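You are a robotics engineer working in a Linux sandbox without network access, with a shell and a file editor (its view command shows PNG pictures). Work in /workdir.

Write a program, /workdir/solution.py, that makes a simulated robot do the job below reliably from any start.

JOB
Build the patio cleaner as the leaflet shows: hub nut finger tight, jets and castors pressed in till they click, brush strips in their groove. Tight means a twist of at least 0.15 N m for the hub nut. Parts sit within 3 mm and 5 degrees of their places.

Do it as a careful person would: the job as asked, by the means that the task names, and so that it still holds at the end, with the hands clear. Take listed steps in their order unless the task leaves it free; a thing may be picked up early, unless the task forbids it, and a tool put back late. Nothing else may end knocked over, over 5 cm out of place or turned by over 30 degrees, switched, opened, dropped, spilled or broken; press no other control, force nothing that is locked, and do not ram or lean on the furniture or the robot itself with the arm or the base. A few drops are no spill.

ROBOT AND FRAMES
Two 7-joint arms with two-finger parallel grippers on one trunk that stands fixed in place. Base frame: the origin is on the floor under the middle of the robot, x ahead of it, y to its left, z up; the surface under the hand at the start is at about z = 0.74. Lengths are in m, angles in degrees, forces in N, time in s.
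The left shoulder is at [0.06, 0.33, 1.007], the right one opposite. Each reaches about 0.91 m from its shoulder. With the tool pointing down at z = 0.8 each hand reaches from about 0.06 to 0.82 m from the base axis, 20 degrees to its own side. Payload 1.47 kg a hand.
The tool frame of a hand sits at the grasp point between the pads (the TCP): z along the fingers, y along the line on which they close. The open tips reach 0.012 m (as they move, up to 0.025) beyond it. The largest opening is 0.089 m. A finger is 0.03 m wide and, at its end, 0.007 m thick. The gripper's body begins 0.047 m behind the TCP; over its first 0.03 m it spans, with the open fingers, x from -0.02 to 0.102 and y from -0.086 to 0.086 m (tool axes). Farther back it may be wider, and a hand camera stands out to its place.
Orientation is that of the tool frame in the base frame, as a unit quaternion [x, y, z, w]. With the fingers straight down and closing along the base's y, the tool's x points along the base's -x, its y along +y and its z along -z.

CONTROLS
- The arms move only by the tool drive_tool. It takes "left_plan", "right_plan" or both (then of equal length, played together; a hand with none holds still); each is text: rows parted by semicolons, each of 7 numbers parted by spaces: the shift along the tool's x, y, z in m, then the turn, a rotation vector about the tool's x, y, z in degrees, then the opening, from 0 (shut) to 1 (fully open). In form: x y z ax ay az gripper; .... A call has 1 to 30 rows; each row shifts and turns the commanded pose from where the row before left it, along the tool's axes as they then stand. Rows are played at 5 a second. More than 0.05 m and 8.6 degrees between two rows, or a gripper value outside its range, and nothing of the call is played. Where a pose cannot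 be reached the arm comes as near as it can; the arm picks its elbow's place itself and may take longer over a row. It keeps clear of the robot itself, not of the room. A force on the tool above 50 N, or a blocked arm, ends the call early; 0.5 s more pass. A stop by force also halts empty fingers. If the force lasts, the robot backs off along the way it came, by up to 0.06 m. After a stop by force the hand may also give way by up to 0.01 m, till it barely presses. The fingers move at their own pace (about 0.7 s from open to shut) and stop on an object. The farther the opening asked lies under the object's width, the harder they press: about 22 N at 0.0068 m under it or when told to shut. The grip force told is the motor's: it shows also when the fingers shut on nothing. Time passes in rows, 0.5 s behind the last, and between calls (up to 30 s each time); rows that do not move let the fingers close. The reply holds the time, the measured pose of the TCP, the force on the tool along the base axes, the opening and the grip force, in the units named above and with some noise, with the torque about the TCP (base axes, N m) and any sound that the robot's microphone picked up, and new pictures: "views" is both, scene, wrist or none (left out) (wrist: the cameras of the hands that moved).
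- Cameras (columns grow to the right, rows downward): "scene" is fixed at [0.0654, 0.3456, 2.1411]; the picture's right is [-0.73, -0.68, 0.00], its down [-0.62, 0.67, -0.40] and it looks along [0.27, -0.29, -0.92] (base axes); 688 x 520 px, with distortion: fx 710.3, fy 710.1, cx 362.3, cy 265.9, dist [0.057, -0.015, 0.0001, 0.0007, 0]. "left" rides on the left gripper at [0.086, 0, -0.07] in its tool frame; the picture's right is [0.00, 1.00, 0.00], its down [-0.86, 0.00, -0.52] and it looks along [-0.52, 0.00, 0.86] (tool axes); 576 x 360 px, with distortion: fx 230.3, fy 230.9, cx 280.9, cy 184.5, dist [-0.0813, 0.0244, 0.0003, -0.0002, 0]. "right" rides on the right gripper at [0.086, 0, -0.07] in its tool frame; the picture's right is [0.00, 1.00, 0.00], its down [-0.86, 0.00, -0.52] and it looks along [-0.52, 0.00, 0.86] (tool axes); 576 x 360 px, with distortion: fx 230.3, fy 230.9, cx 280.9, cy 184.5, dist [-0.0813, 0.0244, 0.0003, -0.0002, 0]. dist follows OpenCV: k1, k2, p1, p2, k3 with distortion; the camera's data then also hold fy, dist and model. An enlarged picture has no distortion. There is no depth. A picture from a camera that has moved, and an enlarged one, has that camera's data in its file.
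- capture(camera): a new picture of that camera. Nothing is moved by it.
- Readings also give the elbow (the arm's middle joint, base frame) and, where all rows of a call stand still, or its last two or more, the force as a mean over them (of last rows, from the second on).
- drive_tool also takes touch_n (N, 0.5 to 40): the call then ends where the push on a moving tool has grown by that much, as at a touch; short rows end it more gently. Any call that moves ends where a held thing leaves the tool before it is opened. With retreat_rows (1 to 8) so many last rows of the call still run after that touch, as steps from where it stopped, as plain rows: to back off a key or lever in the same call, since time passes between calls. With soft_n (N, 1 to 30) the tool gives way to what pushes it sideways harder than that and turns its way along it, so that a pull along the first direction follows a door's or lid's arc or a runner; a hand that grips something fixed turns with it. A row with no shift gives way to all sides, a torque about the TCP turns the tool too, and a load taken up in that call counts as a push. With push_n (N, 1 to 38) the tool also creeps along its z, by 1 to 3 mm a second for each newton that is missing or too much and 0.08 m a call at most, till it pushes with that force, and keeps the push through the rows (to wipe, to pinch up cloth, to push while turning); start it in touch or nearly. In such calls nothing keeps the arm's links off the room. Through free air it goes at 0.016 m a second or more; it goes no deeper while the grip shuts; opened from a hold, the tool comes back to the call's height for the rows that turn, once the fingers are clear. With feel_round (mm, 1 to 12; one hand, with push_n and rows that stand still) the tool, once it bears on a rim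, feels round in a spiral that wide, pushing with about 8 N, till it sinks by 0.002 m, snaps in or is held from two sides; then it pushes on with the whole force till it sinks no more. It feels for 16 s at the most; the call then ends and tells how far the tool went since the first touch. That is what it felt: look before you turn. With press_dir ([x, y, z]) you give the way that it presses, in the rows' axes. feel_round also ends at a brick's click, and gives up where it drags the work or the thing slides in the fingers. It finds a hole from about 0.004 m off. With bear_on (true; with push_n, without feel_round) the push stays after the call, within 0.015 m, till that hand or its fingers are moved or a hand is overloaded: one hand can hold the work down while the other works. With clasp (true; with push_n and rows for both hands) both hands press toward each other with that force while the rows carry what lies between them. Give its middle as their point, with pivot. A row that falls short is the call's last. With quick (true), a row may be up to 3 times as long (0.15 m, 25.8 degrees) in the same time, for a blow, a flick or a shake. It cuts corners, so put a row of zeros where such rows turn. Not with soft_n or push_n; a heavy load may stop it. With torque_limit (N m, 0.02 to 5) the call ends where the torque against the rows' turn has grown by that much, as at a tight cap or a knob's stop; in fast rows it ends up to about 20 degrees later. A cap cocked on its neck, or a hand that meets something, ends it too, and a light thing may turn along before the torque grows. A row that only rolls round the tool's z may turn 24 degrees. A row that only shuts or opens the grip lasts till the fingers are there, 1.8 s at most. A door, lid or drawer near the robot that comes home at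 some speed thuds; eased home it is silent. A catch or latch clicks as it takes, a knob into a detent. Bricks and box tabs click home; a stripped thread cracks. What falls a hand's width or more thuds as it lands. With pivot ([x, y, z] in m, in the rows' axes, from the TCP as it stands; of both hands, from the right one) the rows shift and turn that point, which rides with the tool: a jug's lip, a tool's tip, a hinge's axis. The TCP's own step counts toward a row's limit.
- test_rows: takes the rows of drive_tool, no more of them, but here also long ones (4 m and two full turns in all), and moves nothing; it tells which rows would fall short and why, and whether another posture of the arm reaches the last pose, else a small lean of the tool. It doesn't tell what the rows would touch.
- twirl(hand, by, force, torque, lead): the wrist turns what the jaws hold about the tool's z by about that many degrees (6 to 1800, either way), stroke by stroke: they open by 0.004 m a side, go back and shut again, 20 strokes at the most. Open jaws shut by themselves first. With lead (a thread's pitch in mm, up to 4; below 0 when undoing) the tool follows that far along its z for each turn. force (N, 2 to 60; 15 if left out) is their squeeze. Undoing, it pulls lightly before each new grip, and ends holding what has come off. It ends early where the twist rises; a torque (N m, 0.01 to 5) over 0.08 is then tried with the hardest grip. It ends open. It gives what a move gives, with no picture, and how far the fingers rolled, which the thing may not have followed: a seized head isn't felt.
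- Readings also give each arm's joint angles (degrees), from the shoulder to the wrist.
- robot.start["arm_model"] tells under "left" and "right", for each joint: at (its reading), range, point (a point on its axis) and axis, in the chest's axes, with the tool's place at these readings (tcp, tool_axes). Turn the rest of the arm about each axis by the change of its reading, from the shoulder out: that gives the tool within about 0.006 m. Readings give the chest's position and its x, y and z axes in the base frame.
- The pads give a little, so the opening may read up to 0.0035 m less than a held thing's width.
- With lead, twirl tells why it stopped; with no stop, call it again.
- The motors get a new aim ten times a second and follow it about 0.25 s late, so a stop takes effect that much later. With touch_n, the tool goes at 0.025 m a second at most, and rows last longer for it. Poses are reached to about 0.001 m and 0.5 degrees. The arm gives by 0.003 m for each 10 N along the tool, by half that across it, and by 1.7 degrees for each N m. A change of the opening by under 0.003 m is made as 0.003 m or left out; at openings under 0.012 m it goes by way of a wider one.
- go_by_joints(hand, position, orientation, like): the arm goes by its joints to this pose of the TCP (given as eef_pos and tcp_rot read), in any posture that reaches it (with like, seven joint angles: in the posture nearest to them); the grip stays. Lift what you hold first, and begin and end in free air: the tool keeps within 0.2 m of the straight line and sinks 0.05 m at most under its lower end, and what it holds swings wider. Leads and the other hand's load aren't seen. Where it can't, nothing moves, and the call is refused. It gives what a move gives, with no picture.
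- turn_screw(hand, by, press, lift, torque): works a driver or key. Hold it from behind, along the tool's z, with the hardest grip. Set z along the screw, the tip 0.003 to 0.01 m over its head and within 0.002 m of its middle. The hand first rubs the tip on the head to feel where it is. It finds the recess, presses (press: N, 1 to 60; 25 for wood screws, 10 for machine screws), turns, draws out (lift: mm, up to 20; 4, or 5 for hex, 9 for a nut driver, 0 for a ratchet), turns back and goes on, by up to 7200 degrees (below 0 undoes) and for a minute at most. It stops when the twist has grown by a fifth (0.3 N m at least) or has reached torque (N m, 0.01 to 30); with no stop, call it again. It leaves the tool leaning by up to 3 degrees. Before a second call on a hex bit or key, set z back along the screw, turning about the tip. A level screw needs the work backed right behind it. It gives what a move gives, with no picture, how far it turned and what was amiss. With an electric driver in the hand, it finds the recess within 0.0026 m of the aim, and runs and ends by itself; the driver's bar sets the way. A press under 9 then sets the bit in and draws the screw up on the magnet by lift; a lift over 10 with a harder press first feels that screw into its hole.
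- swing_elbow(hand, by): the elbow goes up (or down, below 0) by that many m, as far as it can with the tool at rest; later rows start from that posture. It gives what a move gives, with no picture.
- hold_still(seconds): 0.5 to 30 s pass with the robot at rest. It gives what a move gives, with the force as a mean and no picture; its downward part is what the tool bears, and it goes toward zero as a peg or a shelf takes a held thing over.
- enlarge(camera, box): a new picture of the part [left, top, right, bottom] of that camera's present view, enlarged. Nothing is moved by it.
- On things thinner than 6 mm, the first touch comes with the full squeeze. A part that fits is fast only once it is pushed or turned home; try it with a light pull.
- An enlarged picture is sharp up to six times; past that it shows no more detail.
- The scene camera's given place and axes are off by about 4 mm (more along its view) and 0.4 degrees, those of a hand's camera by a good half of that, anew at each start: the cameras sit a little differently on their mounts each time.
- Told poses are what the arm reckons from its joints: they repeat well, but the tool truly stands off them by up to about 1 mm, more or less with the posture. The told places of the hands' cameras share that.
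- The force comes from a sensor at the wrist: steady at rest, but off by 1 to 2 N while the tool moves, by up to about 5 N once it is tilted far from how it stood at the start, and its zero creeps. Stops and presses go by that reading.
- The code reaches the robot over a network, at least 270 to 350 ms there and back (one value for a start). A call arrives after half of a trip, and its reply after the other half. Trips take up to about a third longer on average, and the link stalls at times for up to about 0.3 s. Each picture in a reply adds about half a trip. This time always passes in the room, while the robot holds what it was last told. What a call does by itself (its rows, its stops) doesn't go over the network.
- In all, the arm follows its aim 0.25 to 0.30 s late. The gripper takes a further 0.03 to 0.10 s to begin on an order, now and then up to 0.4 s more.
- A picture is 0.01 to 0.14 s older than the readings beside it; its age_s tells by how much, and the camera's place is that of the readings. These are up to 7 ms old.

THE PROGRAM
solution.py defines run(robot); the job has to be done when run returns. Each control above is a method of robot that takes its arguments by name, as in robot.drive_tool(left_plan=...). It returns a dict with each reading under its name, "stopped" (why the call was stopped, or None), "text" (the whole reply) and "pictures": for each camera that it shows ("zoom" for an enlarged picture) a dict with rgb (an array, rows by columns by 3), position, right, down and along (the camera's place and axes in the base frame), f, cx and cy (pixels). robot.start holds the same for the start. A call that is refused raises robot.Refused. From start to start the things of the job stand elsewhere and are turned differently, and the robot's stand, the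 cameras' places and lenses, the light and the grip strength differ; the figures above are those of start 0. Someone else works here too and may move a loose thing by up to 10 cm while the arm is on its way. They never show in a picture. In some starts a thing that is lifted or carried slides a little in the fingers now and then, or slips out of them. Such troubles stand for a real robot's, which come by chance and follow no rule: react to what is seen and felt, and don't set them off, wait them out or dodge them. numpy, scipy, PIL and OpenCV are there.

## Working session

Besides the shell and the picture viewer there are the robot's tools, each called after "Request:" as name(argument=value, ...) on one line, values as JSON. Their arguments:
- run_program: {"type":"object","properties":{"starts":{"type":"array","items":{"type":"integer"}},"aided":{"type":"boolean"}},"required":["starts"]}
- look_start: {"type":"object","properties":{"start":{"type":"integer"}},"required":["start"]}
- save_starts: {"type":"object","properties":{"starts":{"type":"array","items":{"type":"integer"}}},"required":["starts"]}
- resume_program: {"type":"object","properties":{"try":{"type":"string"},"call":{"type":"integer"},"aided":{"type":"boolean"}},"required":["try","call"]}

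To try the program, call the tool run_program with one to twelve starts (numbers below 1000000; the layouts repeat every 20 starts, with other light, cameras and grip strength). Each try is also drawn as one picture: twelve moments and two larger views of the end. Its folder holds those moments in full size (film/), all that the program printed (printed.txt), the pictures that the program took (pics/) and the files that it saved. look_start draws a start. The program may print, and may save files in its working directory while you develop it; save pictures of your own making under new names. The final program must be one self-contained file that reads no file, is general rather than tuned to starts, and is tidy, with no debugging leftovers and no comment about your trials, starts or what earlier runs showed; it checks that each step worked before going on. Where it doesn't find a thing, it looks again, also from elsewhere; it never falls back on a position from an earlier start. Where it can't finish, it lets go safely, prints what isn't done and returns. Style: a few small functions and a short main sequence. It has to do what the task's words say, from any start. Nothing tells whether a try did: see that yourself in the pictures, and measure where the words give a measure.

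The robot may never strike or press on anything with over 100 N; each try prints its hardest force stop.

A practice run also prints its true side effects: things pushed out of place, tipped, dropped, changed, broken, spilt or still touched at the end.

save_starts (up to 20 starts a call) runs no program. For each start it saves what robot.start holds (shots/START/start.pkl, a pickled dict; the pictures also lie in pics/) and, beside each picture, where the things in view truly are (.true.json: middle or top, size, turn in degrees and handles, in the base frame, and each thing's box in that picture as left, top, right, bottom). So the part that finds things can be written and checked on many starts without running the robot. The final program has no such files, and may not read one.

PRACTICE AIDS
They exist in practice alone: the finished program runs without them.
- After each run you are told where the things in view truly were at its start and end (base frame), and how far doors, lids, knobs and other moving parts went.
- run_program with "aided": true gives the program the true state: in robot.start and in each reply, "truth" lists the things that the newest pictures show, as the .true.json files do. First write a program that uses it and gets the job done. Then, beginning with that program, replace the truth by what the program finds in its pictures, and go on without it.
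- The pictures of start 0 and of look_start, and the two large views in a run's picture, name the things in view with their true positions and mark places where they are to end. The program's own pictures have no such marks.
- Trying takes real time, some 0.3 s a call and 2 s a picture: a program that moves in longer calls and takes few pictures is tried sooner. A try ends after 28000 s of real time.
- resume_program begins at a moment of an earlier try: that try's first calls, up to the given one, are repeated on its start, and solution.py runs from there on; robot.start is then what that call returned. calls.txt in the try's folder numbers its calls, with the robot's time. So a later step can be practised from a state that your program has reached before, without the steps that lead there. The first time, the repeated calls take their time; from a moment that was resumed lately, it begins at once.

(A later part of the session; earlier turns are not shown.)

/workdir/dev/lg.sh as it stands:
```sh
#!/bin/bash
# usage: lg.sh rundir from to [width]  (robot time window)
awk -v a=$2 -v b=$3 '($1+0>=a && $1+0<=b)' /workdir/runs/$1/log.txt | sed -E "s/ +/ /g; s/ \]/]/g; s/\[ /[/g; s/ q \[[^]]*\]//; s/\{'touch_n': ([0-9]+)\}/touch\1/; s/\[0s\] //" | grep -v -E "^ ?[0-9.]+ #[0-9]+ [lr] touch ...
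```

```bash
cd /workdir; dev/lg.sh 009_start13 640 2000 200 | grep -v -E "scan|follow_deck.*True" | sed -E 's/\["stopped in row.*/[touched]/' | awk '($1>1000 || /install|choose|pick|seat_e/)' | cut -c1-150
```

```text
 753.0 install z107 #297 [41s] ======== jet False
 925.7 install z147 #387 [31s] ======== jet False
 934.0 choose_transfer z149 #393 r [620 -238 786] lean 42 cam+38 roll 85 w26+4 in hand [-10. -0. 21.9]
 950.4 pick z150 #401 ok w26.0 fit q0.70 d [1.2 0.2 -0.1 -0.4 -0.1 0.1]
1001.4 #416 r {'push_n': 36} [596.7 -98.8 822.8] w0.0 F [-2.8 -4.5 35.5] []
1002.5 press_home z151 #417 False
1007.2 travel z151 #419 SHORT r [549 -94 926] lean 14 cam+3 roll 24 miss [-0.5 -3.1 -8.8 -0.5 0.6 -0.]
1011.2 seat_error z155 #424 [4s] castor [587 -87 798] err [-0.8 1.7 -0.6] tilt 0/0 yaw -42.3/-46.0 q0.65 offset 1.0 tilt 0.2
1011.2 install z155 #424 [7s] ======== castor True
1028.9 inspect z157 #431 [1s] castor [612 -320 763] err [-0.7 1.4 0.3] tilt 90/90 yaw 174.2/174.0 q0.60
1028.9 choose_transfer z157 #432 r [619 -313 786] lean 33 cam-29 roll 86 w26+4 in hand [10. -0. 21.9]
1046.1 pick z158 #440 ok w26.0 fit q0.68 d [1.3 0.8 -0.1 -0.2 0. -0.6]
1051.1 measure_held z159 #442 castor [383 94 826] err [-1.5 0.2 0.3] tilt 1/1 yaw 77.9/157.0 q0.71 slide [-0.1 0.4 -0.3 0.3 -0.7 1.]
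1051.1 line_up z160 #443 [1s] r [364 95 809] lean 61 cam+61 roll -51
1055.7 #445 r touch4 [363.7 94.9 818.9] w26.0 F [-1.4 0.4 -0.8] [touched]
1073.9 #446 r {'push_n': 8, 'feel_round': 3} [364.3 97.7 807.] w26.0 F [-5. -1.3 6.5] ['the right tool went since the first touch: [0.0006, 0.0026, -0
1073.9 lower_in z160 #446 True off [0.6 3. -2.1]
1083.4 travel z160 #451 SHORT r [387 95 855] lean 0 cam+0 roll 0 miss [1. -0.8 -3.9 0.3 0.2 -1.]
1085.2 #452 r touch3 [387.7 94.9 845.1] w0.0 F [-0.6 0.1 0.9] [touched]
1087.7 #453 r {'push_n': 15} [388.8 96.4 843.6] w0.0 F [-3.2 -3.5 15.5] ['heard: snap']
1090.2 #454 r {'push_n': 22} [389.7 97.5 843.4] w0.0 F [-4.2 -3.4 22.7] []
1092.6 #455 r {'push_n': 29} [390. 100.9 842.] w0.0 F [-5. -1.1 28.5] []
1095.1 #456 r {'push_n': 36} [385.3 107.9 835.5] w0.0 F [-10.5 5.8 33.1] []
1096.1 press_home z160 #457 False
1103.9 seat_error z164 #464 [5s] castor [392 103 798] err [-1.6 0.5 -0.9] tilt 1/0 yaw 130.6/154.0 q0.63 offset 1.1 tilt 0.6
1103.9 install z164 #464 [7s] ======== castor True
1116.9 inspect z166 #469 [1s] castor [468 -348 763] err [-0.1 0.2 -0.8] tilt 90/90 yaw 155.9/156.0 q0.57
1116.9 choose_transfer z166 #470 r [476 -330 780] lean 40 cam+40 roll -114 w26+10 in hand [0. -0. 21.9]
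1133.7 pick z167 #478 ok w26.0 fit q0.61 d [-0.1 1.7 0.1 -0.1 0. 0.5]
1142.6 measure_held z168 #481 castor [377 -87 827] err [-0.9 2.6 -0.9] tilt 2/0 yaw 25.6/94.0 q0.71 slide [1.7 0.6 -1. 0. 2. -0.1]
1142.6 line_up z168 #481 r [369 -75 820] lean 52 cam-52 roll 80
1146.1 #483 r touch4 [368.4 -75.1 832.6] w26.0 F [-1.2 -0.5 -1.1] [touched]
1152.6 #484 r {'push_n': 8, 'feel_round': 3} [365.9 -72.7 819.4] w26.0 F [-0.7 -0.8 -0.8] ['the right tool went since the first touch: [-0.0026, 0.002
1152.6 lower_in z168 #484 True off [-3. 2.5 -0.9]
1163.7 #490 r touch3 [377.4 -88.4 845.1] w0.0 F [-0.7 0.3 0.9] [touched]
1166.2 #491 r {'push_n': 15} [378.4 -87.5 843.6] w0.0 F [-4.3 -3.3 15.4] ['heard: snap']
1168.6 #492 r {'push_n': 22} [378.5 -87.4 843.5] w0.0 F [-6.3 -5.1 20.6] []
1171.1 #493 r {'push_n': 29} [380.3 -85.7 843.7] w0.0 F [-6.3 -5.3 30.3] []
1173.5 #494 r {'push_n': 36} [380.4 -85.7 843.6] w0.0 F [-8.3 -6.8 35.7] []
1174.6 press_home z168 #495 False
1183.3 seat_error z172 #502 [4s] castor [378 -86 798] err [-0.2 0.6 -0.8] tilt 0/0 yaw -140.1/95.0 q0.65 offset 1.2 tilt 0.2
1183.3 install z172 #502 [7s] ======== castor True
1196.2 inspect z174 #507 [1s] castor [656 -179 753] err [0.1 1.4 -0.3] tilt 90/90 yaw 167.8/-12.0 q0.61
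1196.2 choose_transfer z174 #508 [1s] r [654 -179 776] lean 30 cam+30 roll -26 w42+10 in hand [-10. -5.3 20.7] RELAY [389.1 -223.3 763.1]
1212.4 pick z175 #516 ok w42.0 fit q0.66 d [-0.6 -0.2 -0. -0.1 0. 0.5]
1216.8 measure_held z176 #518 castor [383 -222 794] err [0.2 0.6 -0.4] tilt 90/91 yaw -102.6/77.0 q0.69 slide [0.7 0.9 0.2 -0.6 -0. 0.3]
1238.1 inspect z178 #530 [1s] castor [384 -223 763] err [-0.9 0.4 0.1] tilt 90/90 yaw -102.6/77.0 q0.62
1238.1 #531 test_rows ["right hand would fall short: row 4, 5 (row 4: the arm would meet the robot's body; short by 0.076 m and 0.0 degrees; another p
1238.1 #532 test_rows ["right hand would fall short: row 4, 5 (row 4: the arm would meet the robot's body; short by 0.077 m and 0.0 degrees; another p
1238.1 choose_transfer z178 #533 r [363 -218 778] lean 60 cam+60 roll -33 w26+10 in hand [-5. 0. 21.9]
1254.6 pick z179 #541 ok w25.7 fit q0.65 d [0.6 0.3 0.1 -0. -0.2 0.2]
1259.2 measure_held z180 #543 castor [585 88 829] err [-2.3 1.3 0.1] tilt 0/0 yaw -154.8/14.0 q0.77 slide [0. 0.7 -0.3 0. 0.3 -0.]
1259.2 line_up z181 #544 [1s] r [593 75 822] lean 30 cam-30 roll -101
1263.9 #546 r touch4 [592.6 74.8 831.7] w25.7 F [-1.1 0.4 0.5] [touched]
1281.9 #547 r {'push_n': 8, 'feel_round': 3} [595.1 72.3 821.7] w25.7 F [0.8 5.4 6.9] ['the right tool went since the first touch: [0.0024, -0.0026, 0
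1281.9 lower_in z181 #547 True off [2.4 -2.7 -0.7]
1295.3 #553 r touch3 [582.4 85.1 844.5] w0.0 F [-0.8 0.5 0.7] [touched]
1297.8 #554 r {'push_n': 15} [584. 86.4 844.2] w0.0 F [-5.7 -3.4 14.9] []
1300.2 #555 r {'push_n': 22} [585.9 88.3 842.2] w0.0 F [-5.2 -3.2 21.8] ['heard: snap']
1302.7 #556 r {'push_n': 29} [589.3 91.3 838.7] w0.0 F [-0.6 0.6 27.8] []
1305.6 #557 r {'push_n': 36} [594.8 95.8 842.7] w0.0 F [-6.1 -4. 14.] ['stops so far: 1', 'stopped in row 8 (right hand): the arm was blocked (hand on
1306.8 #558 r {} [594.1 95.3 864.1] w0.0 F [-0.4 1. 0.7] ['stops so far: 1']
1306.8 press_home z181 #558 False
1308.5 #559 r {} [594.3 95.3 863.8] w88.7 F [-0.7 0.8 0.7] ['stops so far: 1']
1310.8 #560 r {} [545.2 88.9 925.7] w88.7 F [-0.6 0.5 0.1] ['stops so far: 1']
1314.8 #563 r {} [541.4 8.2 895.8] w88.7 F [-1.2 1.2 1.] ['stops so far: 1']
1314.8 follow_deck z185 #565 [1s] False deck [482 0 779] err [-16.2 -10.6 0.] tilt 0/0 yaw -4.7/-96.0
1319.6 #566 r {} [420.5 -42.6 913.5] w88.7 F [-0.7 1.1 0.7] ['stops so far: 1']
1319.6 follow_deck z186 #567 [1s] False deck [482 0 779] err [-16.2 -10.6 0.] tilt 0/0 yaw -4.7/-96.0
1323.9 #568 r {} [431.5 -29.6 983.7] w88.7 F [-0.7 0.8 0.6] ['stops so far: 1']
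1323.9 seat_error z187 #569 [6s] castor [602 97 799] err [-2.2 1.5 -0.1] tilt 1/0 yaw 37.8/18.0 q0.60 offset 3.6 tilt 1.0
1327.7 #570 r {} [431.5 -29.6 983.6] w88.7 F [-0.8 0.9 0.5] ['stops so far: 1']
1330.9 #571 r {} [433.4 -26.5 988.2] w88.7 F [-0.6 0.6 0.1] ['stops so far: 1']
1336.4 #573 r {} [334.3 -26.1 993.1] w88.7 F [-0.6 0.5 0.2] ['stops so far: 1']
1345.4 #575 r {} [248.4 -549.3 1001.9] w88.7 F [-0.7 0.5 0.4] ['stops so far: 1']
1347.9 #577 l {} [249.5 549.2 1000.3] w88.7 F [-1.2 0.8 1.2] ['stops so far: 1']
1353.4 #578 l {} [402.5 225.8 865.3] w88.7 F [-1.1 0.5 0.4] ['stops so far: 1']
1356.9 #580 l {} [404. 140.9 907.4] w88.7 F [-1.3 0.7 0.9] ['stops so far: 1']
1356.9 inspect z191 #581 [1s] NONE for castor [404. 127. 768.] q0.41
1362.6 #582 l {} [409.7 119.4 987.8] w88.7 F [-1.3 0.7 1.1] ['stops so far: 1']
1367.0 #584 l {} [311.9 120.3 994.1] w88.7 F [-1.5 0.7 1.4] ['stops so far: 1']
1373.9 #586 l {} [311.9 120.3 994.1] w88.7 F [-1.5 0.9 1.3] ['stops so far: 1']
1378.3 #587 l {} [406.6 215.1 862.9] w88.7 F [-1.3 0.4 0.7] ['stops so far: 1']
1381.7 #589 l {} [405.8 129.6 903.8] w88.7 F [-1.5 1. 0.9] ['stops so far: 1']
1381.7 inspect z195 #590 [1s] NONE for castor [406. 116. 765.] q0.43
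1387.6 #591 l {} [411.6 109.3 988.4] w88.7 F [-1.6 0.9 1.2] ['stops so far: 1']
1392.4 #593 l {} [314.2 108.8 993.7] w88.7 F [-1.5 1. 1.2] ['stops so far: 1']
1399.7 #595 l {} [314.2 108.8 993.7] w88.7 F [-1.4 0.9 1.1] ['stops so far: 1']
1404.1 #596 l {} [404.8 216.5 862.6] w88.7 F [-1.3 0.4 0.7] ['stops so far: 1']
1407.5 #598 l {} [405.4 131.5 903.7] w88.7 F [-1.5 0.9 1.] ['stops so far: 1']
1407.5 inspect z199 #599 [2s] NONE for castor [406. 117. 765.] q0.43
1413.9 #600 l {} [412.4 109.6 988.2] w88.7 F [-1.2 0.8 1.2] ['stops so far: 1']
1418.5 #602 l {} [313.9 110.6 993.8] w88.7 F [-1.4 0.9 1.1] ['stops so far: 1']
1425.5 #604 l {} [313.9 110.6 993.8] w88.7 F [-1.2 0.8 1.4] ['stops so far: 1']
1429.8 #605 l {} [409.9 217.3 868.8] w88.7 F [-1.1 0.6 0.6] ['stops so far: 1']
1433.3 #607 l {} [409.3 132.3 910.3] w88.7 F [-1.8 1.1 1.] ['stops so far: 1']
1433.3 inspect z203 #608 NONE for castor [409. 118. 771.] q0.41
1438.1 #609 l {} [414.7 111.1 987.9] w88.7 F [-1.5 0.8 1.2] ['stops so far: 1']
1442.7 #611 l {} [316.9 111.6 993.9] w88.7 F [-1.4 0.8 1.1] ['stops so far: 1']
1450.0 #613 l {} [317. 111.5 994.] w88.7 F [-1.6 0.8 1.2] ['stops so far: 1']
1454.3 #614 l {} [405.9 216.1 862.5] w88.7 F [-1.4 0.4 0.7] ['stops so far: 1']
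1458.1 #616 l {} [405.1 215.7 862.3] w88.7 F [-1.2 0.5 0.6] ['stops so far: 1']
1461.5 #618 l {} [406. 130.8 904.4] w88.7 F [-1.6 1. 1.2] ['stops so far: 1']
1461.5 inspect z207 #619 NONE for castor [405. 117. 765.] q0.40
1466.3 #620 l {} [411.4 110.5 987.6] w88.7 F [-1.7 0.9 1.2] ['stops so far: 1']
1470.9 #622 l {} [313.7 109.7 993.5] w88.7 F [-1.6 1.1 1.1] ['stops so far: 1']
1477.9 #624 l {} [313.8 109.7 993.5] w88.7 F [-1.7 0.9 1.1] ['stops so far: 1']
1482.2 #625 l {} [410.1 218. 866.8] w88.7 F [-1.4 0.6 0.7] ['stops so far: 1']
1485.7 #627 l {} [409.4 131.8 909.5] w88.7 F [-1.7 0.8 1.1] ['stops so far: 1']
1485.7 inspect z211 #628 [2s] NONE for castor [409. 118. 769.] q0.37
1492.4 #629 l {} [414.5 111.8 987.5] w88.7 F [-1.5 0.8 1.2] ['stops so far: 1']
1497.2 #631 l {} [315.7 111.3 994.1] w88.7 F [-1.3 0.7 1.3] ['stops so far: 1']
1504.0 #633 l {} [315.8 111.2 994.1] w88.7 F [-1.3 0.6 1.2] ['stops so far: 1']
1508.4 #634 l {} [405.9 215.6 861.6] w88.7 F [-1.6 0.4 0.7] ['stops so far: 1']
1512.2 #636 l {} [406.1 215.6 862.5] w88.7 F [-1.4 0.3 0.6] ['stops so far: 1']
1515.6 #638 l {} [406.1 130.8 904.7] w88.7 F [-1.9 0.5 0.9] ['stops so far: 1']
1515.6 inspect z215 #639 NONE for castor [406. 117. 765.] q0.42
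1520.5 #640 l {} [412.1 109.9 988.1] w88.7 F [-1.7 1. 1.2] ['stops so far: 1']
1524.8 #642 l {} [314. 110.3 993.5] w88.7 F [-1.9 0.7 1.1] ['stops so far: 1']
1531.9 #644 l {} [314. 110.3 993.4] w88.7 F [-1.7 0.6 0.9] ['stops so far: 1']
1537.5 #645 l {} [319.4 212.2 855.3] w88.7 F [-1.6 0.3 0.3] ['stops so far: 1']
1540.9 #647 l {} [315.6 130.1 885.5] w88.7 F [-2.2 0.7 0.7] ['stops so far: 1']
1540.9 inspect z219 #648 NONE for castor [281. 131. 755.] q0.38
1546.8 #649 l {} [309.1 123.5 994.5] w88.7 F [-1.7 0.6 0.7] ['stops so far: 1']
1554.6 #651 l {} [212.3 123.6 1000.7] w88.7 F [-1.8 0.9 1.] ['stops so far: 1']
1554.6 install z221 #652 [90s] ======== castor False
1561.2 #653 l {} [212.6 123.2 1000.6] w88.7 F [-1.7 0.7 0.7] ['stops so far: 1']
1564.3 #654 l {} [402.6 321.6 861.7] w88.7 F [-1.4 0.5 0.5] ['stops so far: 1']
1568.2 #656 l {} [402.4 321.5 863.1] w88.7 F [-1.5 0.5 0.5] ['stops so far: 1']
1571.6 #658 l {} [405.7 239.7 892.2] w88.7 F [-1.8 0.7 0.9] ['stops so far: 1']
1571.6 inspect z223 #659 [2s] strip [446 240 766] err [-0.3 0.4 -0.3] tilt 0/0 yaw -90.4/-90.0 q0.56
1571.6 choose_transfer z223 #660 l [458 240 788] lean 0 cam+0 roll -78 w8+10 in hand [-0. -0. 16.8]
1576.0 #661 l {} [405.7 239.8 892.2] w21.3 F [-1.9 0.5 0.9] ['stops so far: 1']
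1578.9 #662 l {} [458.3 241. 831.5] w21.3 F [-1.9 0.4 0.8] ['stops so far: 1']
1581.0 #664 l {} [458.2 241. 831.6] w17.2 F [-1.8 0.6 0.9] ['stops so far: 1']
1582.1 #665 l {} [458.7 239.5 816.3] w17.2 F [-1.6 0.5 0.8] ['stops so far: 1']
1584.5 #666 l touch4 [458. 240.3 787.7] w17.2 F [-1.8 0.7 0.9] ['stops so far: 1']
1585.8 #667 l {} [458. 240.3 787.9] w7.7 F [-1.8 0.9 1.1] ['stops so far: 1']
1587.2 #668 l {} [458.2 239.3 799.3] w7.7 F [-2. 0.4 0.4] ['stops so far: 1']
1587.2 pick z224 #668 ok w7.7 fit q0.56 d [-0.1 -0.2 -0. 0.3 -0.2 -0.]
1590.6 #669 l {} [607.3 -2.3 842.7] w7.7 F [-2. 0.5 0.8] ['stops so far: 1']
1590.6 measure_held z225 #670 [1s] strip [595 -1 821] err [-1. 0. -0.4] tilt 1/1 yaw -97.0/-97.0 q0.46 slide [-0. -0.2 0.7 -0.3 -0.4 0.1]
1590.6 line_up z226 #671 [1s] l [608 -3 822] lean 1 cam+0 roll -67
1593.8 #672 l {} [607.5 -2.9 833.1] w7.7 F [-1.9 0.5 0.7] ['stops so far: 1']
1595.6 #673 l touch4 [607.2 -3.2 827.8] w7.7 F [-2.4 0.5 0.8] ['stops so far: 1', "stopped in row 5 (left hand): the force on the tool changed by as m
1606.0 #674 l {'push_n': 8, 'feel_round': 3} [604.1 -2.6 821.7] w8.0 F [-2.6 0.8 0.7] ['the left tool went since the first touch: [-0.0035, 0.0009, -0
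1606.0 lower_in z226 #674 True off [-3.5 0.8 -0.3]
1607.2 #675 l {} [604.1 -2.7 822.] w16.0 F [-2. 0.4 0.8] ['stops so far: 1']
1608.5 #676 l {} [604.1 -2.8 836.8] w16.0 F [-2.2 0.7 0.8] ['stops so far: 1']
1610.3 #677 l {} [603.8 -2.5 876.] w16.0 F [-1.8 0.7 0.9] ['stops so far: 1']
1612.7 #678 l {} [603.8 -2.6 877.] w88.7 F [-1.8 0.6 0.9] ['stops so far: 1']
1616.3 #679 l {} [548.2 79.6 897.7] w88.7 F [-1.7 0.3 0.6] ['stops so far: 1']
1620.2 #682 l {} [551.9 -1.6 927.7] w88.7 F [-2. 0.7 0.9] ['stops so far: 1']
1620.2 seat_error z230 #684 [5s] strip [593 -1 799] err [0.1 0.6 -0.6] tilt 0/0 yaw -97.0/-97.0 q0.62 offset 1.7 tilt 0.3
1620.2 install z230 #684 [8s] ======== strip True
1626.8 #685 l {} [551.9 -1.7 927.8] w88.7 F [-1.9 0.8 1.1] ['stops so far: 1']
1630.2 #686 l {} [449.9 280.2 878.9] w88.7 F [-1.9 0.3 0.8] ['stops so far: 1']
1633.4 #688 l {} [450.6 201.6 879.4] w88.7 F [-2.2 0.8 1.1] ['stops so far: 1']
1633.4 inspect z232 #689 [1s] strip [508 240 766] err [0.3 0.2 -0.4] tilt 0/0 yaw -90.6/-90.0 q0.57
1633.4 choose_transfer z232 #690 l [521 240 788] lean 0 cam-0 roll -80 w8+10 in hand [0. 0. 16.8]
1637.1 #691 l {} [450.6 201.7 879.4] w21.6 F [-2.2 0.7 1.] ['stops so far: 1']
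1641.2 #692 l {} [520. 241.4 832.6] w21.6 F [-1.9 0.6 0.9] ['stops so far: 1']
1643.0 #694 l {} [520. 241.3 832.6] w17.7 F [-2. 0.7 0.8] ['stops so far: 1']
1644.1 #695 l {} [520.5 239.7 815.7] w17.7 F [-1.8 0.4 1.] ['stops so far: 1']
1646.5 #696 l touch4 [520.4 239.9 786.9] w17.7 F [-1.8 1.1 0.8] ['stops so far: 1']
1647.8 #697 l {} [520.1 239.8 787.] w8.0 F [-1.7 0.7 1.1] ['stops so far: 1']
1649.2 #698 l {} [519.7 239.4 799.4] w8.0 F [-1.8 0.5 0.5] ['stops so far: 1']
1649.2 pick z233 #698 ok w8.0 fit q0.57 d [-0.8 0. -0. 0.3 -0.1 0.]
1653.4 #699 l {} [510.6 120.7 844.2] w8.0 F [-2. 0.7 0.4] ['stops so far: 1']
1653.4 measure_held z234 #700 [1s] strip [508 109 823] err [0. -0.4 0.5] tilt 2/0 yaw -7.8/-7.0 q0.46 slide [-1.3 -0.4 -0.9 0.1 -2.3 0.]
1653.4 line_up z235 #701 [1s] l [508 120 820] lean 2 cam+2 roll 18
1656.6 #702 l {} [508.1 120.1 831.7] w8.0 F [-2.1 0.8 0.6] ['stops so far: 1']
1658.5 #703 l touch4 [508.5 119.9 825.8] w8.0 F [-2.6 0.9 1.7] ['stops so far: 1', "stopped in row 5 (left hand): the force on the tool changed by as 
1675.9 #704 l {'push_n': 8, 'feel_round': 3} [507.2 118.5 820.2] w8.0 F [-1.9 -0.6 8.6] ['the left tool went since the first touch: [-0.0015, -0.0015,
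1675.9 lower_in z235 #704 True off [-0.5 -1.8 -0.2]
1677.6 #705 l {} [507.1 118.6 820.2] w16.0 F [-2. 0.8 0.9] ['stops so far: 1']
1678.9 #706 l {} [505.1 120.8 830.1] w16.0 F [-2. 0.8 1.] ['stops so far: 1']
1680.0 #707 l {} [504.9 121.4 869.8] w16.0 F [-2.1 0.8 0.7] ['stops so far: 1']
1681.6 #708 l {} [505. 120.8 870.] w88.7 F [-1.6 0.8 0.8] ['stops so far: 1']
1684.8 #709 l {} [461.4 185.2 897.9] w88.7 F [-1.6 0.6 0.4] ['stops so far: 1']
1688.8 #712 l {} [465.4 104.2 926.9] w88.7 F [-1.8 0.8 1.] ['stops so far: 1']
1688.8 seat_error z239 #714 [5s] strip [505 107 800] err [0. -0.4 0.4] tilt 0/0 yaw -6.5/-6.0 q0.62 offset 1.8 tilt 0.4
1688.8 install z239 #714 [8s] ======== strip True
1695.2 #715 l {} [465.3 104.2 926.8] w88.7 F [-1.8 0.8 0.9] ['stops so far: 1']
1698.1 #716 l {} [339.6 322.3 862.9] w88.7 F [-1.6 0.5 1.] ['stops so far: 1']
1701.6 #718 l {} [343.7 240.7 892.1] w88.7 F [-1.9 0.9 1.1] ['stops so far: 1']
1701.6 inspect z241 #719 [1s] strip [384 240 765] err [-0.3 -0.1 -0.5] tilt 0/0 yaw -90.4/-90.0 q0.62
1701.6 choose_transfer z241 #720 l [396 240 788] lean 0 cam+0 roll 105 w8+10 in hand [-0. 0. 16.8]
1705.3 #721 l {} [343.7 240.8 892.1] w21.3 F [-1.9 0.8 1.1] ['stops so far: 1']
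1710.6 #722 l {} [396.6 240.5 832.4] w21.3 F [-1.9 0.8 1.1] ['stops so far: 1']
1712.2 #724 l {} [396.6 240.4 832.5] w17.2 F [-1.9 0.8 1.] ['stops so far: 1']
1713.6 #725 l {} [396.5 241.4 815.5] w17.2 F [-1.8 0.6 0.5] ['stops so far: 1']
1716.0 #726 l touch4 [396.8 241.2 787.6] w17.2 F [-1.9 0.7 1.] ['stops so far: 1']
1717.3 #727 l {} [396.8 241.1 787.6] w8.0 F [-1.8 0.9 0.8] ['stops so far: 1']
1718.7 #728 l {} [396.6 241.5 799.9] w8.0 F [-1.8 0.5 0.7] ['stops so far: 1']
1718.7 pick z242 #728 ok w8.0 fit q0.55 d [0.3 0.7 -0.1 -0.3 0.1 0.2]
1725.5 #729 l {} [384.4 23.2 843.7] w8.0 F [-1.9 0.8 0.6] ['stops so far: 1']
1725.5 measure_held z243 #730 [1s] strip [396 22 821] err [-0.4 -0.5 -0.7] tilt 1/0 yaw 82.5/83.0 q0.48 slide [-0.5 0.6 0.5 0.3 -1.4 0.5]
1725.5 line_up z244 #731 [1s] l [385 22 822] lean 1 cam+1 roll -53
1728.6 #732 l {} [384.4 22.6 832.9] w8.0 F [-1.7 0.7 0.5] ['stops so far: 1']
1731.2 #733 l touch4 [384.8 22. 821.9] w8.0 F [-1.8 0.7 0.9] ['stops so far: 1', "stopped in row 6 (left hand): the force on the tool changed by as mu
1731.2 lower_in z244 #733 True off [-0.1 0.1 -0.2]
1732.4 #734 l {} [384.9 22. 821.9] w16.0 F [-1.6 0.9 0.8] ['stops so far: 1']
1733.7 #735 l {} [385. 22.5 836.7] w16.0 F [-1.7 0.8 0.9] ['stops so far: 1']
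1734.8 #736 l {} [385.2 22.4 876.9] w16.0 F [-1.7 0.5 0.8] ['stops so far: 1']
1736.5 #737 l {} [385.2 22.9 877.2] w88.7 F [-1.7 0.7 0.9] ['stops so far: 1']
1740.0 #738 l {} [356.1 99.7 897.6] w88.7 F [-1.2 0.4 0.6] ['stops so far: 1']
1744.0 #741 l {} [359. 18.1 926.9] w88.7 F [-1.7 0.6 1.] ['stops so far: 1']
1744.0 seat_error z248 #743 [5s] strip [396 19 800] err [-0.1 -1.4 0.4] tilt 0/0 yaw 83.1/83.0 q0.59 offset 1.0 tilt 0.3
1744.0 install z248 #743 [7s] ======== strip True
1750.3 #744 l {} [359. 18.2 926.9] w88.7 F [-1.8 0.6 0.8] ['stops so far: 1']
1753.9 #745 l {} [528.9 378.2 879.3] w88.7 F [-1.8 0.3 0.9] ['stops so far: 1']
1757.1 #747 l {} [527.8 299. 879.9] w88.7 F [-2. 0.6 1.] ['stops so far: 1']
1757.1 inspect z250 #748 [1s] strip [595 335 765] err [0.2 -0.3 -0.6] tilt 0/0 yaw -112.9/-112.0 q0.60
1757.1 choose_transfer z250 #749 l [607 330 788] lean 0 cam-0 roll 67 w8+10 in hand [-0. -0. 16.8]
1761.0 #750 l {} [527.8 299.1 879.9] w21.6 F [-2.1 0.8 1.1] ['stops so far: 1']
1764.7 #751 l {} [606.2 331. 832.] w21.6 F [-1.8 0.7 0.6] ['stops so far: 1']
1766.8 #753 l {} [606.3 331. 832.2] w17.7 F [-1.7 0.6 0.8] ['stops so far: 1']
1767.8 #754 l {} [607. 331.2 815.3] w17.7 F [-1.9 0.4 0.8] ['stops so far: 1']
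1770.3 #755 l touch4 [607.5 331.3 786.4] w17.7 F [-1.6 0.4 0.8] ['stops so far: 1']
1771.7 #756 l {} [607.3 331.3 786.4] w8.0 F [-1.8 0.5 0.9] ['stops so far: 1']
1773.2 #757 l {} [607.1 331.7 799.] w8.0 F [-1.5 1. 0.8] ['stops so far: 1']
1773.2 pick z251 #757 ok w8.0 fit q0.55 d [0. 1.2 -0.1 -0.3 0.3 0.1]
1777.3 #758 l {} [483.1 -103.1 843.] w8.0 F [-1.7 0.7 0.6] ['stops so far: 1']
1777.3 measure_held z252 #759 [1s] strip [485 -92 821] err [1.7 -0.6 -1.9] tilt 1/0 yaw 172.7/173.0 q0.48 slide [0.7 0.4 0.5 1.2 0.7 0.7]
1777.3 line_up z253 #760 [1s] l [483 -101 822] lean 1 cam-1 roll 40
1780.6 #761 l {} [482.7 -100.7 833.5] w8.0 F [-1.6 0.5 0.5] ['stops so far: 1']
1782.6 #762 l touch4 [483.1 -100.8 821.] w8.0 F [-2. 1. 3.] ['stops so far: 1']
1782.6 lower_in z253 #762 True off [0. 0. -2.]
1783.9 #763 l {} [482.5 -101.7 820.4] w15.6 F [-1.9 -2. 1.8] ['stops so far: 1']
1785.1 #764 l {} [482.9 -99.7 834.8] w16.0 F [-1.7 0.4 0.7] ['stops so far: 1']
1786.2 #765 l {} [483. -100.4 874.3] w16.0 F [-1.9 0.4 0.4] ['stops so far: 1']
1787.8 #766 l {} [482.5 -101.2 874.8] w88.4 F [-1.8 0.3 0.7] ['stops so far: 1']
1790.9 #767 l {} [441.5 -6.3 897.9] w88.4 F [-1.3 0.3 0.5] ['stops so far: 1']
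1795.0 #770 l {} [445.1 -87.2 927.1] w88.4 F [-1.7 0.2 1.] ['stops so far: 1']
1795.0 seat_error z257 #772 [5s] strip [483 -90 800] err [0.4 -0.7 -0.] tilt 0/0 yaw 173.4/174.0 q0.59 offset 0.6 tilt 0.1
1795.0 install z257 #772 [8s] ======== strip True
1804.6 #773 l {} [249.8 551.3 997.5] w88.4 F [-1.8 0.4 0.8] ['stops so far: 1']
```

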